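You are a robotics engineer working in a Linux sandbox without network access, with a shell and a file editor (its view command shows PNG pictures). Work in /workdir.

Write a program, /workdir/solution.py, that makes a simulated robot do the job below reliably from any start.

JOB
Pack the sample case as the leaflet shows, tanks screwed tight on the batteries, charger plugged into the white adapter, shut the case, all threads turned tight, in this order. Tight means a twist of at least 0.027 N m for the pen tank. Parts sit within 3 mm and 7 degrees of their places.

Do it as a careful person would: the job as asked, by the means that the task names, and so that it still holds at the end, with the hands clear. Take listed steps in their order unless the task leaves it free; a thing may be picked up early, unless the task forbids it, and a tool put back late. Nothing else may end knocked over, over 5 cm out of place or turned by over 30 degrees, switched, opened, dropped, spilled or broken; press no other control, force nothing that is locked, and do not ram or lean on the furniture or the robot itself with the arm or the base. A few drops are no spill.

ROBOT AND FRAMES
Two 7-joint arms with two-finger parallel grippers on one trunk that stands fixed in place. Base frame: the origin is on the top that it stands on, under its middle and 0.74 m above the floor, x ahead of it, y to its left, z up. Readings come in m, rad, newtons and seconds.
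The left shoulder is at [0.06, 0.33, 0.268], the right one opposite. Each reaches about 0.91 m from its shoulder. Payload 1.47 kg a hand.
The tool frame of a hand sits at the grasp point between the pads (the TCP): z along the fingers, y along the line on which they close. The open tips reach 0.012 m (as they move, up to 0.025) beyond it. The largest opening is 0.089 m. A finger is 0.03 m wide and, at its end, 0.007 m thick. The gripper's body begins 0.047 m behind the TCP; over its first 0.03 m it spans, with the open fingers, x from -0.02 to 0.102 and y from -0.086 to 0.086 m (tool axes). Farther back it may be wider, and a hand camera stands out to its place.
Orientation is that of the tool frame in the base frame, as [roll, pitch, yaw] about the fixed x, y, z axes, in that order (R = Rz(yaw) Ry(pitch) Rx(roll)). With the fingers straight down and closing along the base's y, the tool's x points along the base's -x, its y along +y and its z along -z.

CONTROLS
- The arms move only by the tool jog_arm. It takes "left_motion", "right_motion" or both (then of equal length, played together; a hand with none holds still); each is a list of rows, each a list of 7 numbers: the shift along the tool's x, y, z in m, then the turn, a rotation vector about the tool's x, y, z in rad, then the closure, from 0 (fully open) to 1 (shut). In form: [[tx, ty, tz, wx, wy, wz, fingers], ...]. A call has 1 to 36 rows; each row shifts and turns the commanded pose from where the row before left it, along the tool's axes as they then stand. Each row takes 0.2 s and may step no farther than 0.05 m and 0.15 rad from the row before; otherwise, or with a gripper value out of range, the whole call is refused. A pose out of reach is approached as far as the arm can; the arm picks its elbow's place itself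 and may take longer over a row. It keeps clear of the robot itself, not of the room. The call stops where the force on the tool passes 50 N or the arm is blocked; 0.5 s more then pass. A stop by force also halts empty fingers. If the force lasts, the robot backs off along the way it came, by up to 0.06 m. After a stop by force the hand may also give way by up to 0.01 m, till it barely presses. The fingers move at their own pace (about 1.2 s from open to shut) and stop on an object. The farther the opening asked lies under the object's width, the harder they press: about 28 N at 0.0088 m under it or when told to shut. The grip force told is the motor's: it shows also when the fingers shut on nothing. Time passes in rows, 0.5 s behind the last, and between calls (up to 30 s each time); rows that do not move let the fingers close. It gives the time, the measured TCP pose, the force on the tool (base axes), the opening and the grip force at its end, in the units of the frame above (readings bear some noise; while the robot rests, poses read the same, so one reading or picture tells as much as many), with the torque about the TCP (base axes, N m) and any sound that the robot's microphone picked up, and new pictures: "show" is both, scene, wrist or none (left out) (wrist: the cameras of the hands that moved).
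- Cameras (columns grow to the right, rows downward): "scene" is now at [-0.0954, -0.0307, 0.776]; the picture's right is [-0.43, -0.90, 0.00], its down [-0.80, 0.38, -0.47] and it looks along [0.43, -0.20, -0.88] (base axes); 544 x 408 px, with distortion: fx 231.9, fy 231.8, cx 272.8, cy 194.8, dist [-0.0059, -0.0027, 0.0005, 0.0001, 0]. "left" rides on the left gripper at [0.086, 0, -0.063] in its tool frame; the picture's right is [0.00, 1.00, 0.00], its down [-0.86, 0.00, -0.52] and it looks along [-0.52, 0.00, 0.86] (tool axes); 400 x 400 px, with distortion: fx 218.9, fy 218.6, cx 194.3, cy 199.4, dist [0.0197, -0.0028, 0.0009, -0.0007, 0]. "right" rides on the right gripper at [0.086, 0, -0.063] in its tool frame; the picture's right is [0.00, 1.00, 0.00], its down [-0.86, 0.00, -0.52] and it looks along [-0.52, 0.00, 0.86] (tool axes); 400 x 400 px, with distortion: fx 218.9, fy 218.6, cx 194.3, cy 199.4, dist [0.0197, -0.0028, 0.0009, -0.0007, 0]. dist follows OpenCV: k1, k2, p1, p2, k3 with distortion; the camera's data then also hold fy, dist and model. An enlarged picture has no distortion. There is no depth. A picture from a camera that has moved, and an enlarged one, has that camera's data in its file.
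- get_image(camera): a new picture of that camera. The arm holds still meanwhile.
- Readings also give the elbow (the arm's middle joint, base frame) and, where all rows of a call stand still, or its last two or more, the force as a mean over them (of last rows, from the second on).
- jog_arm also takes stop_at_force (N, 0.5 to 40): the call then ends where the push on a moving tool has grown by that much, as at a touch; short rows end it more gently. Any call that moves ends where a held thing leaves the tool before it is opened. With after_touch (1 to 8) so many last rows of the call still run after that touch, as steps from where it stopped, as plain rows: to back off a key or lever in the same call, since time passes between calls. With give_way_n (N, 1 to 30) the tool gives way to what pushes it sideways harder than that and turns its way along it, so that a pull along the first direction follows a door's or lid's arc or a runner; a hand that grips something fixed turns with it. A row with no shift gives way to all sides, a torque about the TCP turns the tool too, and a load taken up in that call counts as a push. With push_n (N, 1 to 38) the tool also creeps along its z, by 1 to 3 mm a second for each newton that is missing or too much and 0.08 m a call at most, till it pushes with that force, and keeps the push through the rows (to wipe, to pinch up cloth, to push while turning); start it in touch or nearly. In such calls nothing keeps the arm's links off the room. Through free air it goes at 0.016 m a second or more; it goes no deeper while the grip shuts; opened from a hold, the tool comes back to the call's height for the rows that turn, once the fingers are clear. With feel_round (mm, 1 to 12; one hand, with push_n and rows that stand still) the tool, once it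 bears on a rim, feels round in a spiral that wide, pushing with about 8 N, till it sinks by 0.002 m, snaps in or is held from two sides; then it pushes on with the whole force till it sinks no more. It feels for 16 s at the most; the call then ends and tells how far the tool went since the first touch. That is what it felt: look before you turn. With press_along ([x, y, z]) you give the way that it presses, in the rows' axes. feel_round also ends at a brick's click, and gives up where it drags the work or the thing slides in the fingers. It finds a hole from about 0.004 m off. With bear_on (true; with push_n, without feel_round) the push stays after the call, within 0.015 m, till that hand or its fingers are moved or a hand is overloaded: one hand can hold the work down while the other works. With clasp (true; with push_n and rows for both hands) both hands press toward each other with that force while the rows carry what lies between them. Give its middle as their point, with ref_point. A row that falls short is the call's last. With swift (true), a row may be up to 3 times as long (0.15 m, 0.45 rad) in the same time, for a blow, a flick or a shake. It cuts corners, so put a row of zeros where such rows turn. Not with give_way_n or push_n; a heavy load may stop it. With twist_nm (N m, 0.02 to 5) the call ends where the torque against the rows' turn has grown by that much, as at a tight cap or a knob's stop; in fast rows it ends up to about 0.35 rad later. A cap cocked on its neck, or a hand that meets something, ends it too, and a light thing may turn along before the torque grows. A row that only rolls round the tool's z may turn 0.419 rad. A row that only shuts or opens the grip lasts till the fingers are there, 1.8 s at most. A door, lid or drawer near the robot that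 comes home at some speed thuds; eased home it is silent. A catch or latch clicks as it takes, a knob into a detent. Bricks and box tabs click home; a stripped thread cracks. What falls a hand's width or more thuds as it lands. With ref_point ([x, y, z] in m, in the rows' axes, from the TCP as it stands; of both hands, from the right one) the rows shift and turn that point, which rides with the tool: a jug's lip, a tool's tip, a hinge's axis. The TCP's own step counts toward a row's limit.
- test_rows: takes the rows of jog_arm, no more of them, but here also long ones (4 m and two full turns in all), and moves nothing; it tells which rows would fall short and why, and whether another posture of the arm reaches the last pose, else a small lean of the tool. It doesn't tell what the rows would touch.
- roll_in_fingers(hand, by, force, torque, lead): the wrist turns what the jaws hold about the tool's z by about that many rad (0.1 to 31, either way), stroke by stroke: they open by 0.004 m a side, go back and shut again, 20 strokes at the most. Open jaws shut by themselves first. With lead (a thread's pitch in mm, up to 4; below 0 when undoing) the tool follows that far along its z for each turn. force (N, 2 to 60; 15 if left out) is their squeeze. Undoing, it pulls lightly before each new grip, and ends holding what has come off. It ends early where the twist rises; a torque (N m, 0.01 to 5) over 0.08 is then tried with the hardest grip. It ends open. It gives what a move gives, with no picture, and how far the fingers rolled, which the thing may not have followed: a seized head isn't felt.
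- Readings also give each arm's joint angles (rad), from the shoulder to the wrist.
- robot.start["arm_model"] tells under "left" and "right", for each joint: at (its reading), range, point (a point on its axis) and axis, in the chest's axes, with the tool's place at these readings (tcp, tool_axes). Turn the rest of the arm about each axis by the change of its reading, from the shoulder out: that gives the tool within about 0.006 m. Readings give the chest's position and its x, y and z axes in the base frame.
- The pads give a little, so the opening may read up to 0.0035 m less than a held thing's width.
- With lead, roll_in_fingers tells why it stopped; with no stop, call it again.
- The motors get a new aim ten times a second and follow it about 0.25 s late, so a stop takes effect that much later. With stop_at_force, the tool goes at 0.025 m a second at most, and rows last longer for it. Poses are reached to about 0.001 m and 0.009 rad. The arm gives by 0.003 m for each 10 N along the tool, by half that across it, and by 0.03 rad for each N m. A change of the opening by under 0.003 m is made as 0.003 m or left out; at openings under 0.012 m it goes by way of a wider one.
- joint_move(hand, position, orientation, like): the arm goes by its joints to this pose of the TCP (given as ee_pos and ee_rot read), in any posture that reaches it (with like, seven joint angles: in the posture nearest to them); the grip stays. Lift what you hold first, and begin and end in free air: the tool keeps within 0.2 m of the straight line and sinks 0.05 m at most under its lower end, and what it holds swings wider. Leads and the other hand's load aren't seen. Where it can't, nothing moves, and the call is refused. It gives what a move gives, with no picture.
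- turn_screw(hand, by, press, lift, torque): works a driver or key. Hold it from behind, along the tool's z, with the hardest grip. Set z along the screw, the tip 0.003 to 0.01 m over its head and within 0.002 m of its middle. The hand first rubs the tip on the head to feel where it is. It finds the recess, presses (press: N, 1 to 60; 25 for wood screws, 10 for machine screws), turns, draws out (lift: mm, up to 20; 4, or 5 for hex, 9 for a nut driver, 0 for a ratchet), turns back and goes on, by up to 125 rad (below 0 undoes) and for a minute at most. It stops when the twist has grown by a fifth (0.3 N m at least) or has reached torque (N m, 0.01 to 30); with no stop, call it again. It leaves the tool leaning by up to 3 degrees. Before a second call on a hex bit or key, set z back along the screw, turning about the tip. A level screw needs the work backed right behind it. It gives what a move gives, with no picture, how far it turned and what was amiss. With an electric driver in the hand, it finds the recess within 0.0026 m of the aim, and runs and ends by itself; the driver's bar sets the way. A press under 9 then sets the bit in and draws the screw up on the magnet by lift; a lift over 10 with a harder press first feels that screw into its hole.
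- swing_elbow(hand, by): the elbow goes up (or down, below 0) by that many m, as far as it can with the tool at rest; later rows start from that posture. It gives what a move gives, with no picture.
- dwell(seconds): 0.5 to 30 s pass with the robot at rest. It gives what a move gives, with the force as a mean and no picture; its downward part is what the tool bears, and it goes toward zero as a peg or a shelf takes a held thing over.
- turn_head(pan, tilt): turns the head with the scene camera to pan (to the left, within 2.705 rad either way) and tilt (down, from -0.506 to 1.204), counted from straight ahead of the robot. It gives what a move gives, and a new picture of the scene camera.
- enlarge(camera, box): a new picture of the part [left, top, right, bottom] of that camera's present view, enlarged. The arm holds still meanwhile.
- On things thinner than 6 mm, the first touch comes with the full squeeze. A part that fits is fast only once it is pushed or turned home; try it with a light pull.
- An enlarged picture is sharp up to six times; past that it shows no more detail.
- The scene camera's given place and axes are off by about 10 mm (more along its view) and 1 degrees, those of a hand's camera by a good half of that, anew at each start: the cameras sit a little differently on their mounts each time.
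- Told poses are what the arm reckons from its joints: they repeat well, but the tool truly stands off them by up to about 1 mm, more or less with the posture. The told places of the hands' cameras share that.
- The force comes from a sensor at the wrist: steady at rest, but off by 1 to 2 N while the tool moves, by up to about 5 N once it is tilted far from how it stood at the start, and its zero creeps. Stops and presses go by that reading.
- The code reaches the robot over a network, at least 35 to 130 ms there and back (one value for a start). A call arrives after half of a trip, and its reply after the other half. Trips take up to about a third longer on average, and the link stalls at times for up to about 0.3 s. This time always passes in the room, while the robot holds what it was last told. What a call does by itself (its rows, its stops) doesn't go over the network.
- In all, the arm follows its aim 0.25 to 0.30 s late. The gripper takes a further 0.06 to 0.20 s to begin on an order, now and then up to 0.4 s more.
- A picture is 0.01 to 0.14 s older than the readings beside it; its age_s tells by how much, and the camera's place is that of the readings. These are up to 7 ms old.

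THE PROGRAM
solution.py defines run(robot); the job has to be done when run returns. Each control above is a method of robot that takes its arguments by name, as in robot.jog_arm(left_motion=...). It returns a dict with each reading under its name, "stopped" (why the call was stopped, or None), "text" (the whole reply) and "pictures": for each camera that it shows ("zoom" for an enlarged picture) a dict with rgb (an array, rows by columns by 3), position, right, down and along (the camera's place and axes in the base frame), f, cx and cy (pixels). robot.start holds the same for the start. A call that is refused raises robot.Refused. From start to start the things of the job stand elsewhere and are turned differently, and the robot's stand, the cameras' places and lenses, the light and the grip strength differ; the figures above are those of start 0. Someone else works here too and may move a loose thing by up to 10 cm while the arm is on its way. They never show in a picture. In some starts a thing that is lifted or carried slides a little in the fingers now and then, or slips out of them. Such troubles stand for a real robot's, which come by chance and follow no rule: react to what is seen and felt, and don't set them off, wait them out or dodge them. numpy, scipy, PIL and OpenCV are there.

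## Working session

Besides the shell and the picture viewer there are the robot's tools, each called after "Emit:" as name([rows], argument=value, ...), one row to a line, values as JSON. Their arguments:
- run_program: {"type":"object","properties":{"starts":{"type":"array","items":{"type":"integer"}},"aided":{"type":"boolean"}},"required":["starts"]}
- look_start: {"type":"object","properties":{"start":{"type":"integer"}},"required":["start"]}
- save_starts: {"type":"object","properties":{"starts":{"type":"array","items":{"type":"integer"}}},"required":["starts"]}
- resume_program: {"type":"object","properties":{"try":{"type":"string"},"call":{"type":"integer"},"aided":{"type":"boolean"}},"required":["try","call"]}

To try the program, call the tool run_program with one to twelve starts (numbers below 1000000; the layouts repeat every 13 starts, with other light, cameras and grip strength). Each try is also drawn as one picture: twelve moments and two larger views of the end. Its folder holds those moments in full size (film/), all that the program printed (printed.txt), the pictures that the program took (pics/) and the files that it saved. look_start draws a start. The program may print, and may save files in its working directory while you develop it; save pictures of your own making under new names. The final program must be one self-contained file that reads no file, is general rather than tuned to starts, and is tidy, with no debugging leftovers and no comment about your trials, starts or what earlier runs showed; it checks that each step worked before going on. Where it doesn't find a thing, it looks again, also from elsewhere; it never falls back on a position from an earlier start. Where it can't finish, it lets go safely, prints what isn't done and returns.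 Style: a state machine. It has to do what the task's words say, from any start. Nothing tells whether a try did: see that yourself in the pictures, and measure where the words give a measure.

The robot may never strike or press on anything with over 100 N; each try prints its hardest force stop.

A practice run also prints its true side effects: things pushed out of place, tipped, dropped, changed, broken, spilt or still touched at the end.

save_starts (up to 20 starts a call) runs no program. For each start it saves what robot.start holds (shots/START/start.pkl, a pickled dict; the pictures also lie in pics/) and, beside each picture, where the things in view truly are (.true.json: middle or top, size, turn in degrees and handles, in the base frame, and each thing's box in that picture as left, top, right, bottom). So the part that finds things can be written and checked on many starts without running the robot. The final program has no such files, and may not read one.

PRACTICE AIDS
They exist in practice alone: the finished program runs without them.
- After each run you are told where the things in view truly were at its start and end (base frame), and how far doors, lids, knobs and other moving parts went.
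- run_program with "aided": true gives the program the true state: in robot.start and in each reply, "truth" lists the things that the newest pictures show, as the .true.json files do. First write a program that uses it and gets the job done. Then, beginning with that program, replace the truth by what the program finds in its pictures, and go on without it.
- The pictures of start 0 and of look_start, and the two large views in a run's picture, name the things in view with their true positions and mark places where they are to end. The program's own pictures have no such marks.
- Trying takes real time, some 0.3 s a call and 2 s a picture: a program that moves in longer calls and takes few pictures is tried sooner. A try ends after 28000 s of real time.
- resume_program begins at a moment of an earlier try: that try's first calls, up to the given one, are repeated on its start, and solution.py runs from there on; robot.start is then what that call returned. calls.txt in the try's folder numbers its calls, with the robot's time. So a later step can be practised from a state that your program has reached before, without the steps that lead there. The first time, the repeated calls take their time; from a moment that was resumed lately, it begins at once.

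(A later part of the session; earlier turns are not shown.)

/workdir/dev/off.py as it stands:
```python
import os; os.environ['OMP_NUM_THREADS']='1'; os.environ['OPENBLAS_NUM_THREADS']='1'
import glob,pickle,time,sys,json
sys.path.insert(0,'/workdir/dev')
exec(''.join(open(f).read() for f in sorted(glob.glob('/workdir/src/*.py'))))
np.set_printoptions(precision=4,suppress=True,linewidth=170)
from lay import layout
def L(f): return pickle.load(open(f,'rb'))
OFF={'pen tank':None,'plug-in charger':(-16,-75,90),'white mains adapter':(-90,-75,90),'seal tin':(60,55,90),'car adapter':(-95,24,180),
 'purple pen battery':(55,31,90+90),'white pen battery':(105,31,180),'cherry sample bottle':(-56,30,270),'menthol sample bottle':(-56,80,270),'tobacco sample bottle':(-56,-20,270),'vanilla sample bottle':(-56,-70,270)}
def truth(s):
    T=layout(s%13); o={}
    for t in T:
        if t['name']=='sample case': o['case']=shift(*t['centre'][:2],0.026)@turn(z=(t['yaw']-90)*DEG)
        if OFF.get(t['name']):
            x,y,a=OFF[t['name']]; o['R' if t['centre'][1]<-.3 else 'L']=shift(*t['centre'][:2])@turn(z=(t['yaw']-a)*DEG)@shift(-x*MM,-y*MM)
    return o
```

```bash
cd /workdir && cat src/j_pens.py src/m_machine.py
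```

```text
# ---------------------------------------------------------------- screwing a tank on a battery

# Where the hands meet: the pose of the thread, with the pen's axis rising toward the left hand.
MEETINGS = [shift(x, y, 0.1) @ turn(z=90 * DEG) @ turn(y=-35 * DEG) for x, y in ((0.34, 0.0), (0.37, 0.0), (0.38, -0.1))]
MOUTHPIECE = 0.009
# The left hand on a tank's mouthpiece, its z along the tank and its camera to one side.
END_GRIP = shift(0.0487 + finger_tip(MOUTHPIECE)) @ frame((0, 0, 0), (0, 1, 0), (-1, 0, 0))
CAMERA_SWEEP = np.array([(0.093 * np.cos(angle), 0.093 * np.sin(angle), -0.075, 0.021) for angle in SIDES[::3]])
FIRST_TURN = 3.0
THREAD_PITCH_MM = 0.5
TIGHT_NM = 0.05


class PenShop:
    """The right hand holds a battery, the left hand screws a tank on it."""

    def __init__(self, cell):
        self.cell, self.left, self.right = cell, cell.hands["left"], cell.hands["right"]

    def tanks(self):
        return [item.mate for item in self.cell.items if item.mate and item.is_round]

    def meet(self, swing):
        """The right hand presents its part, and the left hand lines up behind it with room to roll by an angle."""
        left, right = self.left, self.right
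        left.park()
        for meeting in MEETINGS:
            try:
                right.reach([[meeting @ inv(right.hold)]], ROUTE_MARGIN)
                self.cell.check_hold(right)
                goal = right.held @ END_GRIP
                poses = [goal @ shift(z=-0.03), goal, goal @ turn(z=swing / 2), goal @ turn(z=swing)]
                return left.reach([poses], 4 * MM, load=CAMERA_SWEEP if swing else NO_LOAD)
            except NoWay:
                continue
        raise Trouble("the hands find no place to meet")

    def reach_mouthpiece(self):
        """Bring the left fingers round the mouthpiece of what the right hand holds; gives that thing's pose."""
        left, right = self.left, self.right
        left.open_to(0.04)
        self.meet(FIRST_TURN if right.part.loose else 0.0)
        left.creep(right.held @ END_GRIP @ shift(z=-0.005), "the mouthpiece")
        pose = self.cell.sight(left.look(TANK.points(right.held), 0.012), right)
        left.open_to(MOUTHPIECE + 2 * PLAY)
        left.settle(pose @ END_GRIP, apply(inv(END_GRIP), (0.05, 0, 0)))
        return pose

    def hand_over(self):
        left, right = self.left, self.right
        pose = self.reach_mouthpiece()
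        left.grasp(right.part, pose, MOUTHPIECE)
        right.release(0.008)
        right.move(right.aim @ shift(z=-0.04))
        left.entry, right.entry = left.aim, right.aim
        left.hold = aligned(left.hold, inv(END_GRIP))
        self.cell.check_hold(left)

    def joined_pose(self):
        """Where the left hand has to bring the tank; each camera sees the other hand's part from the side."""
        cell, left, right = self.cell, self.left, self.right
        for hand in (left, right):
            cell.check_hold(hand)
        battery_view = left.look(apply(right.held, [(0, 0, 0), (-0.05, 0, 0)]), 0.016)
        tank_view = right.look(apply(left.held, [(0, 0, 0), (0.05, 0, 0)]), 0.016)
        battery, tank = cell.sight(battery_view, right), cell.sight(tank_view, left)
        misfit = combine([(battery_view.eye, left.held, aligned(battery, left.held)),
                          (tank_view.eye, tank, aligned(right.held, tank))])
        self.cell.note("misfit", misfit[:3] @ right.held[:3, :3] / MM, misfit[3:] @ right.held[:3, :3] / DEG)
        return nudge(left.held, misfit)

    def twist(self, angle, **options):
        left = self.left
        left.follow([left.aim @ left.hold @ turn(x=-part) @ inv(left.hold) for part in np.linspace(0, angle, 22)[1:]], **options)

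    def start_thread(self):
        """Set the tank on the battery and turn it until it holds there by itself."""
        left, right = self.left, self.right
        self.meet(FIRST_TURN)
        joined = aligned(right.held, left.held)
        for _ in range(3):
            left.creep(joined @ shift(0.022) @ inv(left.hold), "the battery")
            guess, joined = joined, self.joined_pose()
            if np.linalg.norm(offset(guess, joined) / ([2 * MM] * 3 + [3 * DEG] * 3)) < 1:
                break
        axis, unloaded = joined[:3, 0], right.read("wrist_force")
        for aside in np.array([(0, 0), (1, 0), (-1, 0), (0, 1), (0, -1)]) * 1.3 * MM:
            left.settle(joined @ shift(0.006, *aside) @ inv(left.hold), left.hold[:3, 3])
            touched = left.move(shift(*-0.009 * axis) @ left.aim, 0.006, stop_at_force=2.5)
            self.cell.note("touch", touched, apply(inv(joined), left.held[:3, 3]) / MM, left.read("wrist_force"))
            if touched and (left.held[:3, 3] - joined[:3, 3]) @ axis < 2.8 * MM:
                break
        else:
            raise Trouble("the tank's stud does not go into the battery")
        self.twist(FIRST_TURN, push_n=4)
        pressed = left.aim
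        self.cell.note("turned", apply(inv(joined), left.held[:3, 3]) / MM, left.read("wrist_force"), left.read("ft_torque"))
        for back in (0.0055, 0.007, 0.0085):
            left.move(shift(*back * axis) @ pressed, 0.01)
            holds = (right.read("wrist_force") - unloaded) @ axis > 1.4
            self.cell.note("pulled", (right.read("wrist_force") - unloaded) @ axis, apply(inv(joined), left.held[:3, 3]) / MM, left.read("wrist_force"))
            if holds:
                break
        left.move(shift(*(back - 0.0025) * axis) @ pressed, 0.01)
        if not holds:
            self.twist(-FIRST_TURN)
            raise Trouble("the tank's thread did not take")
        pose = left.held
        right.hold = inv(right.tool) @ aligned(joined, right.held)
        left.release(PLAY)
        right.part.join_mate()
        right.part.loose = True
        left.move(aligned(pose, left.tool @ inv(END_GRIP)) @ END_GRIP, 0.02)

    def tighten(self):
        left, pen = self.left, self.right.part
        if np.linalg.norm(left.tool[:3, 3] - (self.right.held @ END_GRIP)[:3, 3]) > 0.008:
            self.reach_mouthpiece()
        for _ in range(5):
            stopped = left.act("roll_in_fingers", hand="left", by=15.0, force=15, torque=TIGHT_NM, lead=THREAD_PITCH_MM)
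            self.cell.note("rolled", self.cell.readings["fingers rolled"], left.opening)
            if stopped and float(self.cell.readings["fingers rolled"]) < 0.3:
                pen.loose = False
                break
        left.open_to(0.025)
        left.move(left.aim @ shift(z=-0.035))
        left.entry = left.aim
        if pen.loose:
            raise Trouble(f"the tank does not get tight on the {pen.name}")


# ---------------------------------------------------------------- plugging the charger in

PLUG_LENGTH = 0.0099
PLUGGING_SPOT = np.array([0.33, 0.24])


def side_views(hand, socket):
    """The poses from which a hand's camera sees the standing adapter's narrow side."""
    across = heading(socket[:3, 1] * np.sign(socket[1, 1]) * -hand.arm.mirror)
    return [[hand.viewing(socket[:3, 3], distance, across + swing * DEG, slant * DEG)]
            for swing in (0, 20, -20, 35, -35) for distance, slant in ((0.26, 55), (0.32, 55), (0.32, 40))]


def standing_places(finder, charger):
    """Poses of the adapter, socket up, at which one hand can plug the charger in while the other one looks on."""
    cell = finder.cell
    ways = [(hand, grip) for hand in cell.hands.values() for grip in charger.grips
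            if np.isfinite(bringing_effort(hand, charger, grip, [cell.case @ charger.seat]))]
    for stand in finder.resting_places(charger.mate, inv(UPRIGHT), PLUGGING_SPOT, (-40, 0, 40), count=10):
        for hand, grip in ways:
            onlooker = hand.other.planner(FULL_OPENING, other_parked=True)
            if (bringing_effort(hand, charger, grip, [stand]) < 1.5
                    and any(onlooker.postures(poses) for poses in side_views(hand.other, stand))):
                yield stand
                break


def sight_plug(cell, hand):
    """Find how the held charger stands to the socket. Its own camera cannot tell its tilt, so the other one looks too."""
    adapter, other = hand.part.mate, hand.other
    both = np.vstack([CHARGER.points(hand.held), ADAPTER.points(adapter.pose)])
    side_view = other.look(both, 0.012)
    cell.measure_resting(adapter, [(side_view, cell.screen(adapter))])
    from_side = side_view.eye, cell.sight(side_view, hand), adapter.pose
    own_view = hand.look(both, 0.012)
    cell.measure_held(hand, own_view)
    cell.measure_resting(adapter, [(own_view, cell.screen(adapter))])
    misfit = combine([from_side, (own_view.eye, hand.held, adapter.pose)])
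    cell.note("plug misfit", misfit[:3] @ adapter.pose[:3, :3] / MM, misfit[3:] @ adapter.pose[:3, :3] / DEG)
    hand.hold = inv(hand.tool) @ nudge(adapter.pose, -misfit)


def plug_in(cell, hand):
    """Push the held charger down into the adapter, which stands on the table with its socket up."""
    charger, adapter, other = hand.part, hand.part.mate, hand.other
    other.park()
    tool, height = adapter.pose @ inv(hand.hold), 0.013
    hand.reach([[raised(tool, 0.035), tool]])
    cell.measure_resting(adapter, [cell.view_of(hand, adapter)])
    hand.creep(raised(adapter.pose @ inv(hand.hold), 0.025), "the adapter")
    other.open_to(FULL_OPENING)
    other.reach(side_views(other, adapter.pose), ROUTE_MARGIN)
    sight_plug(cell, hand)
    socket = adapter.pose
    for aside, forth in ((0, 0), (0, 1), (0, -1), (1, 0), (-1, 0), (0, 2), (0, -2)):
        tool = socket @ shift(0, 0.7 * MM * aside, 0.7 * MM * forth) @ inv(hand.hold)
        hand.settle(raised(tool, height), apply(hand.hold, (PLUG_LENGTH, 0, 0)), 0.25 * MM)
        hand.move(raised(hand.aim, 0.004 - height), 0.005, stop_at_force=5)
        cell.note("entered", apply(inv(socket), hand.held[:3, 3]) / MM, hand.read("wrist_force"))
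        if hand.held[2, 3] - socket[2, 3] < PLUG_LENGTH - 1.7 * MM:
            break
    else:
        raise Trouble("the plug does not find the socket")
    cell.sounds.clear()
    for force in (18, 26):
        hand.move(raised(hand.aim, -0.018), 0.008, stop_at_force=force)
        cell.note("pushed", apply(inv(socket), hand.held[:3, 3]) / MM, hand.read("wrist_force"), cell.sounds)
        if cell.sounds or hand.held[2, 3] - socket[2, 3] < MM:
            charger.join_mate()
            return lift(hand)
    raise Trouble("the plug does not go home")


# ---------------------------------------------------------------- shutting the lid

PUSH_POINT = 0.158


def lid_pusher(cell, angle, lean, aside, gap=0.0):
    """The pose in which a rounded corner of the shut fingers lies on the lid's top, or their edge on its rim."""
    into = max(angle + lean - 90 * DEG, 0)
    standoff = LID_THICKNESS + gap + (0.004 + (LID_LENGTH - PUSH_POINT) * np.sin(into)) / np.cos(into)
    corner = apply(cell.lid(angle), (PUSH_POINT, aside, standoff))
    return shift(*corner) @ pointing_down(heading(cell.case[:3, 0]), lean) @ shift(-0.012, 0, 0.004 - finger_tip(0))


def lid_stroke(cell, lean, aside):
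    """The poses from over the lid's back, down behind it and along its arc until it is shut."""
    behind = lid_pusher(cell, cell.lid_angle, lean, aside, 0.018)
    angles = [angle for angle in np.r_[111:20:-3, 20:1:-1] * DEG if angle < cell.lid_angle]
    return [raised(behind, 0.04), behind] + [lid_pusher(cell, angle, lean, aside) for angle in angles + [0.0]]


def choose_lid_stroke(cell):
    """The hand and the stroke that leave the most room; a push near the lid's middle is preferred."""
    options = []
    for hand in cell.hands.values():
        planner = hand.planner(MM, other_parked=True, walls=ROOM)
        for lean, aside in itertools.product(np.array([20, 30, 40]) * DEG, (0, 0.05, 0.1)):
            stroke = lid_stroke(cell, lean, aside)
            options += [(cost + 6 * aside + lean, hand, stroke)
                        for cost, _ in planner.postures(stroke[:2] + stroke[2::4], CHOICE_MARGIN)[:1]]
    return [option[1:] for option in sorted(options, key=lambda option: option[0])]


def shut_lid(cell):
    """Reach behind the lid, ease it down along its arc and press it home; the catch is heard and the height is felt."""
    for hand, stroke in choose_lid_stroke(cell):
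        hand.other.park()
        hand.open_to(0)
        try:
            hand.reach([stroke[:2] + stroke[2::4]], walls=ROOM)
            break
        except NoWay:
            continue
    else:
        raise Trouble("no hand gets behind the lid")
    _, behind, *arc, shut = stroke
    cell.lid_angle = None
    hand.creep(behind, "the back of the lid")
    if not (arc and hand.follow(arc, stop_at_force=10)):
        hand.move(raised(shut, -0.006), 0.008, stop_at_force=10)
    gap = hand.tool[2, 3] - shut[2, 3]
    cell.note("lid", hand.side, apply(inv(cell.case), shut[:3, 3]), gap / MM, cell.sounds, hand.read("wrist_force"))
    lift(hand)
    if abs(gap) > 2.5 * MM or not any("click" in sound for sound in cell.sounds):
        raise Trouble("the lid did not shut")
    cell.lid_angle = 0.0


# ---------------------------------------------------------------- the state machine

TRIES_PER_ITEM = 8


class State(Enum):
    SET_UP = auto()
    SURVEY = auto()
    PLAN = auto()
    SEARCH = auto()
    FIND_LID = auto()
    PINPOINT = auto()
    PICK = auto()
    PUT_DOWN = auto()
    HAND_OVER = auto()
    START_THREAD = auto()
    TIGHTEN = auto()
    STAND_UP = auto()
    PLUG_IN = auto()
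    PLACE = auto()
    INSPECT = auto()
    SHUT = auto()
    RECOVER = auto()
    FINISH = auto()
    END = auto()


class Packer:
    """Each state is the method of its name and gives the next state. PLAN reads the next step from what is known.

    item is the thing that is next in the leaflet's order, and part the one that is being handled for it.
    """

    def __init__(self, robot):
        self.cell = Cell(robot)
        self.finder, self.pens = Finder(self.cell), PenShop(self.cell)
        self.hands = self.left, self.right = self.cell.hands["left"], self.cell.hands["right"]
        self.calibrated, self.surveyed, self.inspected, self.is_shut = set(), False, False, False
        self.item = self.part = None
        self.stands, self.troubles = [], []

    def run(self):
        state = State.SET_UP
        while state is not State.END:
            try:
                state = getattr(self, state.name.lower())()
            except (Trouble, ValueError, IndexError, cv2.error) as trouble:
                print(f"{state.name}: {trouble}")
                self.troubles.append((self.item, state))
                tries = sum(item is self.item for item, _ in self.troubles)
                state = State.END if state is State.FINISH else State.RECOVER if tries < TRIES_PER_ITEM else State.FINISH

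    def set_up(self):
        for hand in (self.right, self.left):
            if hand not in self.calibrated:
                hand.park(np.add(PARKING[hand.side], (0, 0, 0, 0, 0, 0, 0.4 * len(self.troubles) % 1.5)))
                hand.calibrate()
                self.calibrated.add(hand)
        return State.SURVEY

    def survey(self):
        self.finder.find_parts([self.finder.visit(*view) for view in VIEWS[:4]], on_racks=True)
        self.surveyed = True
        return State.PLAN

    def plan(self):
        cell = self.cell
        if not self.surveyed:
            return State.SET_UP
        self.item = item = next((item for item in cell.items if not item.packed), None)
        if not cell.case_known or self.finder.missing():
            return State.SEARCH
        if cell.lid_angle is None:
            return State.FIND_LID
        if not all(part.level_known for part in cell.parts):
            return State.PINPOINT
        if any(hand.part and hand.set_down is not None for hand in self.hands):
            return State.PUT_DOWN
        if item is None:
            return State.SHUT if self.inspected else State.INSPECT
        mate = item.mate
        mate_waits = mate and not (self.left.part is mate if mate.is_round else self.stands_ready(mate))
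        self.part = part = mate if mate_waits else item
        if not cell.holder(part):
            return State.PICK
        if mate_waits:
            return State.HAND_OVER if mate.is_round else State.STAND_UP
        if mate:
            return State.START_THREAD if mate.is_round else State.PLUG_IN
        return State.TIGHTEN if item.loose else State.PLACE

    def search(self):
        cell, finder = self.cell, self.finder
        lost = [None if cell.case_known else cell.case] + [part.pose for part in finder.missing()]
        hints = [pose[:2, 3] for pose in lost if pose is not None]
        for view in sorted(VIEWS, key=lambda view: np.linalg.norm(hints[0] - view[:2])) if hints else VIEWS[::-1]:
            finder.find_parts([finder.visit(*view)], on_racks=False)
            if cell.case_known and not finder.missing():
                return State.PLAN
        names = [part.name for part in finder.missing()] + ([] if cell.case_known else ["case"])
        raise Trouble("not found: " + ", ".join(names))

    def find_lid(self):
        self.finder.find_lid()
        return State.PLAN

    def pinpoint(self):
        self.finder.pinpoint(next(part for part in self.cell.parts if not part.level_known))
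        return State.PLAN

    def stands_ready(self, adapter):
        return not self.cell.holder(adapter) and any(close_by(adapter.pose @ turn(x=roll), stand, 0.02, 20 * DEG)
                                                     for stand in self.stands for roll in (0, np.pi))

    def errand(self):
        """Which hands may take the present part, the likelier first, and where they then have to bring it."""
        item, part = self.item, self.part
        hands = [self.left, self.right] if part.centre[1] > -0.25 else [self.right, self.left]
        seat = self.cell.case @ item.seat
        if item.loose or item.mate and item.is_round:
            return [self.right], [MEETINGS[0], seat] if part is item else [MEETINGS[0]]
        if part is not item:
            self.stands = list(itertools.islice(standing_places(self.finder, item), 4))
            return hands, self.stands[:1]
        return hands, [item.mate.pose, seat] if item.mate else [seat]

    def pick(self):
        """Take the part with a grip that serves its errand; if there is none, take it to put it down where there is."""
        part, (takers, goals) = self.part, self.errand()
        free = [hand for hand in self.hands if hand.part is None]
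        cost, hand, grip, pose = choose_grip([hand for hand in takers if hand in free], part, part.pose, goals)
        self.cell.note("pick", part.name, hand and hand.side, grip and part.grips.index(grip), cost)
        if cost > FAIR_COST and any(taker.part for taker in takers):
            for taker in takers:
                taker.set_down = []
        elif cost > FAIR_COST and (detour := choose_detour(self.finder, free, part, takers, goals)):
            hand, grip, rest = detour
            self.cell.note("detour", hand.side, grip.width, rest[:3, 3], rest[:3, 0])
            pick(self.cell, hand, part, grip, set_down=[rest])
        elif hand:
            part.pose = pose
            pick(self.cell, hand, part, grip)
        else:
            raise Trouble(f"no grip suits the {part.name}")
        return State.PLAN

    def empty(self, hand):
        """Put the held part down: at a preferred pose, else on bare table nearby, as upright as the grip allows."""
        part, preferred, hand.set_down = hand.part, hand.set_down or [], []
        stances = [turn(x=quarter * 90 * DEG) for quarter in range(4)] + [UPRIGHT, inv(UPRIGHT)]
        anywhere = (rest for stance in sorted(stances, key=lambda stance: -part.uprightness(stance))
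                    if from_above(stance @ inv(hand.hold))
                    for rest in self.finder.resting_places(part, stance, hand.held[:3, 3]))
        put_down(self.cell, hand, itertools.chain(preferred, anywhere))

    def put_down(self):
        self.empty(next(hand for hand in self.hands if hand.part and hand.set_down is not None))
        return State.PLAN

    def hand_over(self):
        self.pens.hand_over()
        return State.PLAN

    def start_thread(self):
        self.pens.start_thread()
        return State.PLAN

    def tighten(self):
        self.pens.tighten()
        return State.PLAN

    def stand_up(self):
        put_down(self.cell, self.cell.holder(self.part), self.stands)
        return State.PLAN

    def plug_in(self):
        plug_in(self.cell, self.cell.holder(self.part))
        return State.PLAN

    def place(self):
        place(self.cell, self.cell.holder(self.part))
        return State.PLAN

    def inspect(self):
        cell = self.cell
        picture = self.finder.look_at(cell.case[:3, 3], (0.2, 0.25), heading(cell.case[:3, 0]), (15, 25, 35)).overview()
        cell.measure_case(picture)
        for item in cell.items:
            check_seat(cell, picture, item)
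        cell.sounds.clear()
        self.inspected = True
        return State.PLAN

    def shut(self):
        shut_lid(self.cell)
        self.is_shut = True
        return State.FINISH

    def recover(self):
        """Back the hands out of what they were doing. A step that fails time and again is begun with a new grip."""
        again = self.troubles.count(self.troubles[-1]) % 2 == 0
        for hand in self.hands:
            hand.back_out()
            if again and hand.set_down is None and (hand is self.right or hand.part not in self.pens.tanks()):
                hand.set_down = []
        return State.PLAN

    def finish(self):
        for step, hand in itertools.product((Hand.back_out, self.let_go, Hand.park), self.hands):
            try:
                step(hand)
            except Trouble as trouble:
                print(f"FINISH: {trouble}")
        undone = [f"the {item.name} is not packed" for item in self.cell.items if not item.packed]
        undone += [] if self.is_shut else ["the case is not shut"]
        print("Not done: " + "; ".join(undone) if undone else "The case is packed and shut.")
        return State.END

    def let_go(self, hand):
        if hand.part:
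            self.empty(hand)


def run(robot):
    Packer(robot).run()
```

```bash
cd /workdir && cat dev/probe.py dev/mk.sh dev/ov.py dev/lg.sh dev/ed.py
```

```text
import pickle as _pk, sys as _sys, time as _tm
np.set_printoptions(precision=2,suppress=True,linewidth=170)
_log=dict(n=0,calls=0,t0=_tm.time(),truth=None,t=0,pend=None); _f=open('log.txt','w')
def _say(*a): print(*[round(float(x),2) if isinstance(x,(float,np.floating)) else x for x in a],file=_f,flush=True)
Cell.note=lambda self,*a: _say('    v%d'%_log['n'],*a)
_call=Cell.call
def _flush(c):
    if _log['pend']:
        d=_log['pend']; _log['pend']=None; W=c.whereabouts()
        d.update(case=c.case,parts={p.name:(W.get(p),p.packed,p in c.items and p.mate is None) for p in c.parts}); _pk.dump(d,open('v%03d.pkl'%d['n'],'wb'))
def _c(self,control,**k):
    if control!='enlarge' or _log['pend']: _flush(self)
    r=_call(self,control,**k); _log['calls']+=1; _log['t']=r.get('t',_log['t']); _log['cell']=self
    if r.get('truth'): _log['truth']=r['truth']
    if r.get('stopped') and 'asked' not in r['stopped']: _say('    [%d] stop %s: %s'%(_log['calls'],control,r['stopped'][:250]))
    if 'heard' in r: _say('    [%d] heard %s'%(_log['calls'],r['heard']))
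    return r
Cell.call=_c
_dev=Hand.develop
def _d(self,shot):
    p=_dev(self,shot)
    if self.grey is None and _sys._getframe(1).f_code.co_name=='overview': return p
    pass; c=self.cell; _flush(c); _log['n']+=1
    _log['pend']=dict(n=_log['n'],shot={**shot,"rgb":np.clip(shot["rgb"],0,255).astype(np.uint8)},pose=p.pose,grey=0.0 if self.grey is None else self.grey,side=self.side,tool=self.tool,opening=self.opening,truth=_log['truth'],by=_sys._getframe(2).f_code.co_name,
      hands={s:(h.tool,h.opening,h.part and h.part.name,h.hold) for s,h in c.hands.items()},call=_log['calls'])
    return p
Hand.develop=_d
def _wrap(name):
    f=getattr(Packer,name)
    def g(self):
        _say('%s %s [call %d, t %.0f, real %.0f]'%(name.upper(),self.part.name if self.part else '',_log['calls'],_log['t'],_tm.time()-_log['t0']))
        try: return f(self)
        except Trouble as e: _say('  TROUBLE',e,'[call %d]'%_log['calls']); raise
        except Exception: import traceback; _say('  TROUBLE EXC',traceback.format_exc()[-700:]); raise
        finally: _flush(self.cell)
    setattr(Packer,name,g)
for _s in State:
    if _s.name not in('PLAN','END'): _wrap(_s.name.lower())
_mh=Cell.measure_held
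def _mh2(self,hand,picture):
    try: _mh(self,hand,picture)
    finally:
        if _log['truth']:
            c=apply(hand.held,hand.part.shape.middle); t=min(_log['truth'],key=lambda t:np.linalg.norm(c-t['centre']))
            _say('        true',t['name'][:12],(t['centre']-c)@hand.tool[:3,:3]*1e3,'tilt',t.get('tilt'),'vs',np.degrees(np.arccos(abs(hand.held[2,0]))))
Cell.measure_held=_mh2
_rec=Packer.recover
Packer.recover=lambda self: State.FINISH if len(self.troubles)>=6 else _rec(self)
_fin=Packer.finish
def _finish(self):
    if _log['truth'] and self.cell.case is not None:
        for t in _log['truth']:
            d=apply(inv(self.cell.case),t['centre'])*1000
            if abs(d[0])<90 and abs(d[1])<125: _say('   ',t['name'],d,t.get('yaw'),t.get('tilt'))
    return _fin(self)
Packer.finish=_finish
#!/bin/sh
cd /workdir; cat src/*.py "$@" > solution.py; python3 -m py_compile solution.py
exec(open('/workdir/dev/dv.py').read())
PARTS={p.name:p for it in make_parts() for p in (it,it.mate) if p}
def view(run,n):
    d=L(glob.glob(f'/workdir/runs/{run}*/v{n:03d}.pkl')[0]); return d,Picture(d['shot'],d['pose'],d.get('grey',0.0))
def shape_of(d,name):
    sh=PARTS[name].shape
    return sh+PARTS[name].mate.shape if PARTS[name].mate and d['parts'][name][2] else sh
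def overlay(run,n,k=1.25):
    d,p=view(run,n); items=[]
    for name,(T,packed,joined) in d['parts'].items():
        if T is not None and p.shows(p.pixels(apply(T,PARTS[name].shape.middle)),-100):
            items.append((apply(T,shape_of(d,name).outline(apply(inv(T),p.eye),2*MM)[0]),(255,0,0)))
    if d['case'] is not None: items.append((apply(d['case'],FOAM_POINTS),(0,255,0)))
    return draw(d['shot']['rgb'],p,items,k*400/len(d['shot']['rgb'])*(2 if len(d['shot']['rgb'])>500 and k>1.25 else 1),f'{n} {d["by"]}')
if __name__=='__main__' and sys.argv[0].endswith('ov.py'):
    run=sys.argv[1]; K=float(os.environ.get('K',1)); sheet([overlay(run,int(n),K) for n in sys.argv[2:]],int(os.environ.get('C',4)))
#!/bin/sh
# lg.sh run_start pattern before after
grep -E -B${3:-6} -A${4:-0} -m${5:-1} "$2" /workdir/runs/$1/log.txt | cut -c1-${W:-170}
def sub(f,a,b,n=1):
    f='/workdir/'+f; s=open(f).read(); assert s.count(a)>=1,(f,a); open(f,'w').write(s.replace(a,b) if n==0 else s.replace(a,b,n))
def between(f,a,b,new):
    f='/workdir/'+f; s=open(f).read(); i=s.index(a); j=s.index(b,i+1) if b else len(s); open(f,'w').write(s[:i]+new+s[j:])
```

```bash
cd /workdir && cut -c1-175 runs/032_start41/log.txt | sed -n 1,215p
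```

```text
SET_UP  [call 0, t 0, real 0]
SURVEY  [call 16, t 20, real 18]
    v7 case 0.92 [-1.76 -1.68  0.14 -0.07  0.17  0.5 ]
    v7 tags [0.92 0.95 0.98 0.98] [0.   0.94] (13.55, -24.45, -62.5, -100.5) [63.55, 31.55]
    v10 find purple battery [0.86 0.78 0.46 0.46 0.38]
    v10 find tank 1 [0.83 0.77 0.6  0.6  0.4 ]
    v10 find tank 2 [0.77 0.6  0.36 0.36 0.32]
    v10 find red bottle [0.89 0.5  0.18 0.17 0.07]
    v10 find yellow bottle [0.89 0.54 0.43 0.19 0.18]
    v10 find green bottle [0.88 0.83 0.56 0.51 0.28]
    v10 find brown bottle [0.83 0.5  0.23 0.21]
    v10 find tin [0.78 0.69]
    v10 find white battery [0.85 0.68 0.66 0.41 0.41]
    v10 find car adapter [0.74 0.74 0.7  0.44 0.25]
    v10 find charger [0.68 0.38 0.36 0.34 0.31]
    v10 find white adapter [0.95 0.95 0.52 0.49 0.49]
    v10 find coil 1 [0.82 0.82 0.8  0.79 0.77]
    v10 find coil 2 [0.8  0.79 0.77 0.76 0.38]
    v10 find coil 3 [0.79 0.77 0.38 0.36 0.26]
FIND_LID  [call 52, t 50, real 193]
    v11 lid at 95.0 0.71
PICK tank 1 [call 61, t 92, real 217]
    v11 pick tank 1 right 2 2.19
    v12 resting tank 1 0.84 0.87 [-0.6   0.77  0.43 -0.23  0.02 -0.21]
HAND_OVER tank 1 [call 70, t 104, real 228]
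    v13    still 0.82 [ 0.04  0.    0.31 -0.02 -0.14  0.05]
    v13 held tank 1 0.82 0.86 [ 0.24 -0.01  0.13  0.1  -0.14  0.15]
        true pen tank [ 0.55 -1.18 -0.23] tilt 55 vs 55.17
    v14    still 0.93 [-1.09 -0.31 -0.55  0.07 -0.18 -0.11]
    v14 sight tank 1 0.93 [ 0.34  0.96  0.79  0.18 -0.09  0.09]
    v15    still 0.95 [-0.69  0.01  1.05 -0.09  0.13  0.  ]
    v15 held tank 1 0.95 0.91 [ 0.11  0.15  1.22 -0.37  0.13  0.24]
        true pen tank [-0.95  0.2   1.33] tilt 55 vs 55.07
PICK white battery [call 91, t 127, real 256]
    v15 pick white battery right 2 3.59
    v16 resting white battery 0.92 0.91 [ 0.79  0.27  0.04 -0.05  0.01  0.2 ]
START_THREAD white battery [call 102, t 145, real 276]
    v17    still 0.86 [ 0.1  -0.02 -0.14  0.   -0.28  0.  ]
    v17 held white battery 0.86 0.91 [-0.05  0.04 -0.11  0.04 -0.28  0.12]
        true white pen ba [ 0.2  -0.69 -0.4 ] tilt 55 vs 55.23
    v18    still 0.61 [ 1.74 -0.08 -0.82  0.02 -2.65 -0.03]
    v18    slid 1.0 [-0.56 -0.09  1.49 -0.07  3.1   0.04]
    v18 held tank 1 1.0 0.98 [ 1.6  -0.03  0.61 -0.2   3.12  0.13]
        true pen tank [-0.04 -0.15  1.02] tilt 55 vs 54.77
    v19    still 0.88 [ 0.14 -0.03 -0.15  0.01 -0.12 -0.01]
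    v19 held white battery 0.88 0.92 [-0.01 -0.01 -0.18 -0.   -0.12  0.  ]
        true white pen ba [ 0.9  -0.58 -0.51] tilt 55 vs 55.23
    v21    still 0.72 [-0.54 -0.91  0.18 -0.3  -0.38  0.57]
    v21 sight white battery 0.72 [ 1.25  0.49  0.11  0.38  0.39 -0.51]
    v21    still 0.19 [ 0.13 -0.41 -0.43 -0.02 -0.23  0.02]
    v21    slid 0.96 [ 2.7  -1.17  1.4  -0.86 -0.14 -0.09]
    v21 sight tank 1 0.96 [-2.57 -1.31 -0.54  0.86 -0.01  0.16]
    v21 misfit [-20.41  -4.01   0.26] [-0.    0.13 -0.12]
    v22    still 0.99 [-1.86 -0.05  0.57 -0.07  3.11  0.04]
    v22 held tank 1 0.99 0.91 [ 0.01 -0.    0.53 -0.12  3.13  0.06]
        true pen tank [-0.45  0.19  0.88] tilt 55 vs 54.73
    v23    still 0.88 [ 0.15  0.   -0.17  0.01 -0.06 -0.01]
    v23 held white battery 0.88 0.9 [-0.01  0.01 -0.21 -0.01 -0.06 -0.03]
        true white pen ba [ 0.91 -0.59 -0.5 ] tilt 55 vs 55.23
    v25    still 0.79 [-0.24 -0.82 -0.68 -0.47 -0.2   0.59]
    v25    slid 0.94 [-0.7  -0.93 -0.88 -0.21 -0.26 -0.05]
    v25 sight white battery 0.94 [0.92 0.5  1.12 0.26 0.2  0.08]
    v25    still 0.43 [-0.5  -0.17 -0.78 -0.28 -0.22  0.08]
    v25    slid 0.82 [-0.6   0.12 -0.25 -2.53  3.24 -0.06]
    v25 sight tank 1 0.82 [-2.64  1.95 -1.89  2.54  1.89 -2.62]
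    v25 misfit [-23.13   0.55   1.16] [-0.05  0.41  3.28]
    v26    still 1.0 [-1.87 -0.04  0.58 -0.07  3.1   0.04]
    v26 held tank 1 1.0 0.9 [-0.    0.    0.54 -0.1   3.12  0.04]
        true pen tank [-0.04 -0.13  0.78] tilt 55 vs 55.36
    v27    still 0.89 [ 0.16 -0.03 -0.16  0.01 -0.07 -0.01]
    v27 held white battery 0.89 0.93 [-0.   -0.01 -0.21  0.   -0.07  0.  ]
        true white pen ba [ 0.91 -0.48 -0.5 ] tilt 55 vs 55.23
    v29    still 0.72 [-0.19 -0.21 -0.53 -0.36  0.13  0.68]
    v29 sight white battery 0.72 [ 0.61  0.12  0.48 -0.13  0.47 -0.61]
    v29    still 0.71 [ 1.17 -0.89  0.37 -1.68  0.73 -0.14]
    v29    slid 0.9 [-0.8  -0.02 -1.13 -2.88  2.85 -0.18]
    v29 sight tank 1 0.9 [-2.14  2.65 -1.64  2.86  1.89 -2.17]
    v29 misfit [-22.95  -1.07   0.33] [-0.02  0.23 -0.37]
    v29 touch True [ 0.84 -0.23 -0.41] [-0.9  1.1  1.2]
    v29 turned [-0.39 -0.38  0.1 ] [0.8 2.5 3.1] [ 0.08 -0.01 -0.03]
    v29 pulled 2.64 [ 3.57 -0.58  0.53] [ 2.1 -2.1  0.3]
TIGHTEN white battery [call 136, t 176, real 330]
    v29 rolled 12.81 0.02
    v29 rolled 0.02 0.01
PLACE white battery [call 140, t 247, real 399]
    v30 case 1.0 [ 0.39  0.06 -0.18 -0.03  0.07  0.07]
    v31    still 0.47 [-0.35  0.    0.06  0.01 -0.21 -0.01]
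    v31 held white battery 0.47 0.33 [-0.2   0.05  0.28 -0.03 -0.21 -0.04]
        true white pen ba [27.95  2.58 13.9 ] tilt 90 vs 89.86
    v32    still 0.49 [-0.1   0.02  0.05 -0.    0.09 -0.01]
    v32 held white battery 0.49 0.35 [ 0.02 -0.27  0.13  0.03  0.09  0.06]
        true white pen ba [27.59  2.15 14.29] tilt 90 vs 89.86
    v32 seat white battery [ 0.79 -0.04  5.95] [ 1.5 -0.4 -0.3]
    v32 seat white battery [0.2  1.13 6.37] [ 1.8 -0.8 -0.2]
    v32 seat white battery [ 1.16 -0.09  5.75] [ 1.1 -0.4 -0.3]
    v32 seat white battery [0.01 1.22 7.05] [ 2.8 -0.9  0.5]
    v32 seat white battery [1.42 0.43 4.73] [ 0.3  0.5 -0.2]
    v32 seat white battery [1.11 1.13 5.5 ] [ 1.2 -0.5 -0.2]
    v32 seat white battery [ 0.87 -1.43  6.14] [ 0.6 -0.5  0.3]
  TROUBLE the white battery does not go into its pocket [call 183]
RECOVER white battery [call 183, t 294, real 442]
PLACE white battery [call 185, t 297, real 444]
    v33 case 0.99 [-0.26  0.08 -0.33  0.02  0.08  0.03]
    v34    still 0.52 [-1.03 -0.04  1.02  0.   -0.01 -0.  ]
    v34 held white battery 0.52 0.35 [ 0.3  -0.07  1.42  0.04 -0.01  0.08]
        true white pen ba [27.73  1.87 12.73] tilt 93 vs 89.59
    v35    still 0.47 [-0.04  0.06  0.24 -0.01  0.36 -0.01]
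    v35 held white battery 0.47 0.36 [ 0.29  0.2   0.24 -0.3   0.36 -0.47]
        true white pen ba [28.39  1.79 12.46] tilt 93 vs 89.94
    v35 seat white battery [1.18 0.56 5.46] [ 0.7 -0.5  0.3]
    v35 seat white battery [0.37 0.54 6.41] [ 1.  -0.5 -0.3]
    v35 seat white battery [ 0.79 -0.19  6.08] [ 1.6 -0.4 -0.1]
    v35 seat white battery [0.29 0.55 6.56] [ 1.  -0.8 -0.5]
    v35 seat white battery [0.93 0.71 5.37] [ 1.9 -1.2  0.8]
    v35 seat white battery [0.12 1.43 7.29] [-0.1 -0.9  0.1]
    v35 seat white battery [ 0.45 -1.55  6.05] [ 0.3  0.2 -0.3]
  TROUBLE the white battery does not go into its pocket [call 217]
RECOVER white battery [call 217, t 329, real 473]
PUT_DOWN white battery [call 219, t 332, real 476]
    v36    still 0.31 [ 0.33  0.06 -0.46 -0.    0.16 -0.  ]
    v36 held white battery 0.31 0.23 [-0.16  0.33 -0.5  -0.06  0.16 -0.09]
        true white pen ba [27.77  2.47 12.58] tilt 92 vs 89.82
PICK white battery [call 226, t 343, real 485]
    v36 pick white battery right 2 3.33
    v37 resting white battery 0.89 0.96 [-0.96  3.37 -0.41 -0.    0.   -2.49]
PLACE white battery [call 235, t 352, real 491]
    v38 case 1.0 [-0.03  0.1  -0.39 -0.03  0.02  0.06]
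    v39    still 0.95 [-0.03  0.01 -0.35 -0.    0.06 -0.  ]
    v39 held white battery 0.95 0.94 [-0.29 -0.01 -0.15 -0.07  0.06 -0.11]
        true white pen ba [28.36 -0.04 13.48] tilt 90 vs 89.95
    v40    still 0.96 [ 0.07  0.01  0.01  0.   -0.15 -0.  ]
    v40 held white battery 0.96 0.96 [-0.   -0.05 -0.08 -0.01 -0.15  0.  ]
        true white pen ba [28.04 -0.23 13.02] tilt 90 vs 89.99
    v40 seat white battery [ 0.07 -0.16 -0.05] [ 0.   0.2 -0.1]
    v41 seated white battery 0.7 0.86 [ 0.31 -0.29 -0.01] [-0.01  0.    0.01]
PICK tank 2 [call 251, t 368, real 508]
    v41 pick tank 2 right 2 3.34
    v42 resting tank 2 0.92 0.87 [-0.1   0.67  0.6  -0.25  0.03 -0.12]
HAND_OVER tank 2 [call 262, t 383, real 520]
    v43    still 0.82 [-0.13  0.13 -0.02  0.02  0.01 -0.07]
    v43 held tank 2 0.82 0.86 [-0.09  0.19  0.1  -0.23  0.01 -0.34]
        true pen tank [-0.01 -0.54 -0.23] tilt 55 vs 54.96
    v44    still 0.88 [-1.27 -0.28 -0.29  0.14 -0.17 -0.23]
    v44 sight tank 2 0.88 [ 0.34  1.18  0.59  0.17 -0.2   0.19]
    v45    still 1.0 [-0.94 -0.05  0.98 -0.03  0.29  0.  ]
    v45 held tank 2 1.0 0.91 [-0.06 -0.02  1.26 -0.06  0.29  0.05]
        true pen tank [-0.23 -0.21  1.69] tilt 55 vs 54.55
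PICK purple battery [call 282, t 407, real 542]
    v45 pick purple battery right 2 3.86
    v46 resting purple battery 0.91 0.94 [ 1.07  0.3  -0.08 -0.07  0.02  0.06]
START_THREAD purple battery [call 293, t 424, real 559]
    v47    still 0.93 [ 0.11 -0.02 -0.09  0.   -0.46  0.01]
    v47 held purple battery 0.93 0.84 [-0.02  0.05 -0.03  0.05 -0.47  0.17]
        true purple pen b [ 0.   -0.14 -0.94] tilt 55 vs 55.16
    v48    still 0.39 [ 0.74  0.07  1.41  0.01 -0.52 -0.01]
    v48    slid 0.66 [ 2.1   0.    0.84  0.01 -1.19 -0.01]
    v48 held tank 2 0.66 0.7 [ 1.72  0.08 -0.23 -0.19 -1.2   0.15]
        true pen tank [1.25 0.16 1.99] tilt 55 vs 55.09
    v49    still 0.94 [ 0.1   0.02 -0.02 -0.   -0.56  0.01]
    v49 held purple battery 0.94 0.83 [ 0.01  0.18  0.05  0.08 -0.56  0.24]
        true purple pen b [ 0.01 -0.32 -0.85] tilt 55 vs 55.15
    v51    still 0.78 [ 0.36 -0.59 -0.64 -0.12  0.29  0.43]
    v51    slid 0.96 [ 1.03 -1.24 -0.29  0.12  0.22 -0.17]
    v51 sight purple battery 0.96 [ 1.14 -1.03 -0.   -0.22 -0.15  0.14]
    v51    still 0.39 [-0.68 -0.57 -0.49 -0.5   0.26 -0.03]
    v51    slid 0.84 [ 3.66 -0.06  2.35 -0.72  0.47 -0.12]
    v51 sight tank 2 0.84 [-4.14 -1.51 -1.87  0.73  0.36 -0.32]
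    v51 misfit [-20.26  -6.03   0.41] [-0.    0.31  0.3 ]
    v52    still 0.56 [ 0.45 -0.01  0.09 -0.   -0.42 -0.01]
    v52 held tank 2 0.56 0.63 [ 0.24 -0.02 -0.06  0.   -0.42  0.02]
        true pen tank [0.45 0.51 2.39] tilt 55 vs 55.37
    v53    still 0.96 [ 0.13 -0.01 -0.15 -0.   -0.3   0.01]
    v53 held purple battery 0.96 0.83 [-0.03  0.02 -0.13  0.02 -0.31  0.05]
        true purple pen b [-0.09 -0.34 -0.92] tilt 55 vs 55.15
    v55    still 0.77 [-0.04 -0.85 -0.61 -0.06  0.29  0.26]
    v55    slid 0.93 [ 0.02 -1.18 -0.55  0.13  0.23 -0.33]
    v55 sight purple battery 0.93 [ 0.99 -0.08  0.42 -0.23 -0.19  0.3 ]
    v55    still 0.41 [-0.89 -0.35 -0.14 -1.23  1.48  0.03]
    v55    slid 0.87 [-1.94 -0.52  1.62 -2.55  6.18  0.36]
    v55 sight tank 2 0.87 [-4.28  0.3  -2.34  2.58  3.2  -5.29]
    v55 misfit [-22.32   0.08  -0.43] [-0.05  0.27  5.61]
    v56    still 0.71 [ 0.03 -0.    0.16  0.01  0.26  0.  ]
    v56 held tank 2 0.71 0.71 [ 0.23  0.01  0.03 -0.04  0.27  0.04]
        true pen tank [ 0.8  -0.18  2.56] tilt 56 vs 55.71
    v57    still 0.95 [ 0.18 -0.   -0.15 -0.   -0.26  0.01]
    v57 held purple battery 0.95 0.84 [ 0.    0.   -0.17  0.01 -0.26  0.02]
        true purple pen b [ 0.01 -0.35 -0.93] tilt 55 vs 55.15
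    v59    still 0.8 [-0.03 -0.36 -0.31 -0.32  0.18  0.34]
    v59    slid 0.94 [-0.2  -0.67 -0.38  0.01  0.15 -0.44]
    v59 sight purple battery 0.94 [ 0.43  0.16  0.33 -0.15 -0.09  0.43]
    v59    still 0.28 [ 0.45  0.12  0.01 -0.04 -0.15 -0.01]
    v59    slid 0.85 [-1.63  0.14  0.31 -2.8   4.88 -0.07]
    v59 sight tank 2 0.85 [-3.27  1.51 -2.6   2.82  3.03 -3.81]
    v59 misfit [-22.39  -0.97   0.78] [ 0.01  0.03 -1.42]
    v59 touch True [ 2.14 -0.03 -0.3 ] [-0.3  1.2  1.5]
    v59 turned [ 0.43 -0.87  0.47] [1.  2.8 4.2] [ 0.08  0.05 -0.06]
    v59 pulled 3.07 [ 4.36 -0.71  0.81] [ 2.8 -2.   0.9]
TIGHTEN purple battery [call 322, t 452, real 605]
    v59 rolled 12.44 0.02
    v59 rolled 0.02 0.02
PLACE purple battery [call 326, t 523, real 680]
    v60 case 0.98 [ 0.09 -0.2  -0.06 -0.07  0.06 -0.06]
    v61    still 0.4 [ 0.   -0.01  0.44  0.01 -0.17 -0.  ]
    v61 held purple battery 0.4 0.4 [ 0.31  0.11  0.2   0.03 -0.17  0.08]
        true purple pen b [28.56  3.88 13.92] tilt 90 vs 89.85
    v62    still 0.66 [-0.12 -0.04  0.51  0.01  0.01 -0.01]
    v62 held purple battery 0.66 0.52 [ 0.37 -0.12  0.38  0.11  0.    0.18]
        true purple pen b [28.04  4.34 13.14] tilt 90 vs 89.87
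    v62 seat purple battery [-0.01 -0.44  7.82] [ 0.1  0.3 -0.5]
    v62 seat purple battery [-0.01  1.22  7.6 ] [0.5 0.1 0.4]
    v62 seat purple battery [ 0.6  -0.5   7.17] [ 0.4 -0.3  0.4]
    v62 seat purple battery [-0.18 -0.52  7.65] [ 0.5 -0.1 -0.3]
    v62 seat purple battery [0.51 0.34 7.33] [ 0.7 -0.1  0.3]
    v62 seat purple battery [0.21 1.21 7.13] [ 0.3 -0.6  0.3]
    v62 seat purple battery [ 0.38 -1.37  7.15] [0.8 0.  0. ]
```

```bash
cd /workdir && grep -n -E "lid|TROUBLE" runs/032_start47/log.txt | cut -c1-170; cat dev/t26.py; cat dev/t29.py | head -30; cat dev/dv.py
```

```text
21:    v11 lid at 72.0 1.0
151:  TROUBLE the left hand finds no free posture [call 304]
154:  TROUBLE the left hand finds no free posture [call 304]
162:  TROUBLE no grip suits the charger [call 312]
166:  TROUBLE no grip suits the charger [call 312]
170:  TROUBLE no grip suits the charger [call 312]
174:  TROUBLE no grip suits the charger [call 312]
exec(open('/workdir/dev/ov.py').read())
LID=Shape([("black",0,ring(125,11,0),178,ring(125,11,0))])
ims=[]
for s in (26,27,28,29,30,31,32,33,34,36,37,38):
    d,p=view(f'026_start{s}',7)
    case=view(f'026_start{s}',10)[0]['case']; print(d['case'] is None,end=' '); hid=lambda eye,P: hidden_by_fingers(d['tool'],d['opening'],eye,P,2*MM)
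    ang=np.arange(40,115,1.0); sc=[]
    t0=time.time()
    pose=lambda a: case@shift(HINGE_X)@turn(y=-a*DEG)@shift(z=.011)
    for a in ang:
        P,A,c=LID.outline(apply(inv(pose(a)),p.eye),5*MM); k=(P[:,0]>.06)&~p.conceals(apply(pose(a),P),hid)
        b=np.where(c[1]=='outside',1.,-1.)
        sc.append(contrast_score(p,P[k],A[k],b[k],2*MM)(pose(a)[None])[0] if k.sum()>5 else 0)
    sc=np.array(sc); a=ang[sc.argmax()]
    tr=[t for t in layout(s%13) if 'lid' in t['name']]
    tc=apply(inv(case),tr[0]['centre']); 
    print(s,a,sc.max().round(2),'2nd',sc[np.abs(ang-a)>3].max().round(2),'true',(np.degrees(np.arctan2(tc[2],tc[0]-HINGE_X))-np.degrees(np.arctan2(11,89))).round(1),case[:2,3],heading(case[:3,0])/DEG//1,round(time.time()-t0,2))
    P=LID.outline(apply(inv(pose(a)),p.eye),5*MM)[0]
    if s in(26,27,34): ims.append(draw(d['shot']['rgb'],p,[(apply(pose(a),P),(255,0,0))],.55,str(s)))
sheet(ims,3)
exec(open('/workdir/dev/ov.py').read())
def cell_of(d):
    m=mock(0); c=m.cell; c.case=d['case']
    for s,(tool,op,name,hold) in d['hands'].items():
        h=c.hands[s]; c.readings[s+'_ee_pos']=tool[:3,3]; c.readings[s+'_ee_rot']=Rotation.from_matrix(tool[:3,:3]).as_euler('xyz'); c.readings[s+'_grip_width']=op; h.hold=hold
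        h.part=next((p for p in c.parts if p.name==name),None)
    for p in list(c.items):
        if p.mate and d['parts'][p.name][2]: p.join_mate()
    for p in c.parts:
        T,p.packed,_=d['parts'][p.name]; p.known=T is not None; p.pose=T
        if p.packed: p.seat=inv(c.case)@T
    return c
def views(run,by):
    for f in sorted(glob.glob(f'/workdir/runs/{run}*/v*.pkl')):
        d=L(f)
        if d['by'] in by: yield f.split('/')[-2][-2:],d,Picture(d['shot'],d['pose'],d['grey'])
if sys.argv[0].endswith('t29.py'):
  ims=[]; Cell.note=lambda *a:0; R=[]
  for s,d,p in views('026',('check_case',)):
    c=cell_of(d); before=c.case; o=case_outline(c.screen(margin=2*MM)); P=o(p,c.case)[0]
    T,share=fit([(p,o)],c.case,[0.01,0.01,0.001,0.003,0.003,0.1],2*MM)
    R.append((share,len(P),s,d['n'],d['hands'][d['side']][2],d,p,P,np.linalg.norm(offset(before,T)[:3])*1e3))
  R.sort(key=lambda r:r[0]); print([(round(r[0],2),)+r[1:5]+(round(r[8],1),) for r in R[:16]],len(R),np.median([r[0] for r in R]))
  seen=set()
  for r in R:
    if (r[2],r[4]) not in seen and len(ims)<4: seen.add((r[2],r[4])); ims.append(draw(r[5]['shot']['rgb'],r[6],[(apply(r[5]['case'],r[7]),(0,255,0))],.85,str(r[2:5])))
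  sheet(ims,4)
exec(open('/workdir/dev/off.py').read())
from PIL import Image
A0=np.arctan2(0.518,0.8555); MNT=shift(0.086,0,-0.063); MNT[:3,:3]=np.array([[0,1,0],[-np.cos(A0),0,-np.sin(A0)],[-np.sin(A0),0,np.cos(A0)]]).T
def toolof(st,h):
    T=shift(*st[h+'_ee_pos']); T[:3,:3]=Rotation.from_euler('xyz',st[h+'_ee_rot']).as_matrix(); return T
def draw(rgb,pic,items,k=2,txt=''):
    im=cv2.resize((255*(rgb/255.)**0.7).astype(np.uint8),None,fx=k,fy=k,interpolation=cv2.INTER_CUBIC)
    for P,c in items:
        for u in (pic.pixels(P)+.5)*k-.5:
            if 0<=u[0]<im.shape[1]-1 and 0<=u[1]<im.shape[0]-1: im[int(round(u[1])),int(round(u[0]))]=c; cv2.circle(im,(int(u[0]*16),int(u[1]*16)),10,c,-1,cv2.LINE_AA,4)
    cv2.putText(im,txt,(4,14),0,.5,(255,255,0)); return im
def sheet(ims,cols,out='/workdir/pics/m1.png'):
    h=max(i.shape[0] for i in ims); w=max(i.shape[1] for i in ims); W=np.zeros((h*((len(ims)+cols-1)//cols),w*min(cols,len(ims)),3),np.uint8)
    for k,i in enumerate(ims): W[k//cols*h:k//cols*h+i.shape[0],k%cols*w:k%cols*w+i.shape[1]]=i
    Image.fromarray(W).save(out)
def mm(x,y,z,yaw): return shift(x*MM,y*MM,z*MM)@turn(z=yaw*DEG)
def oldpic(f,s,h):
    d=L(f); T=toolof(d['st'],h)
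    return d,Picture(d['pic'],T@L('/workdir/dev/ms.pkl')[s,h]),T
class Rb:
    Refused=Exception
BOARD={'tank 1':('L',mm(105,-85,20,90)),'tank 2':('L',mm(55,-85,20,90)),'charger':('L',mm(-28,-75,20,180)),'adapter':('L',mm(-70,-75,20,180)),'car adapter':('L',mm(-95,53,20,-90)),'tin':('L',mm(60,55,4,0)@UPRIGHT),
 'purple battery':('R',mm(55,72,20,90)),'white battery':('R',mm(105,72,20,90)),**{f'coil {i+1}':('L',mm(-28,y,9,0)@UPRIGHT) for i,y in enumerate((0,40,80))},**{f'{n} bottle':('R',mm(-25,y,20,180)) for n,y in(('green',80),('red',30),('brown',-20),('yellow',-70))}}
BOARD['white adapter']=BOARD.pop('adapter'); BOARD['tin']=('L',mm(60,55,4,180)@UPRIGHT)
Cell.note=lambda self,*a: print('   ',*a)
def seats(c):
    for p in c.items:
        k=p.name.split()[0]
        if 'bottle' in p.name: p.seat=placed_at(-8.5,BOTTLE_ROWS[BOTTLE_COLOURS.index(k)],-.2,180)
        if 'battery' in p.name: p.seat=placed_at(PEN_ROWS[PEN_COLOURS.index(k)],-31,-.75,90)
def mock(s):
    Rb.start=L(f'/workdir/shots/{s%13}/start.pkl'); m=Packer(Rb); c=m.cell; o=truth(s); c.case=o['case']; c.case_known=True; c.lid_angle=(84 if s%13==8 else 98)*DEG; seats(c)
    for p in c.parts: b,T=BOARD[p.name]; p.pose=o[b]@T; p.known=True
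    return m
```

```bash
cd /workdir && K=1 C=4 python3 dev/ov.py 032_start41 18 22 25 29 31 32 61 62
```

```text
(no output)
```

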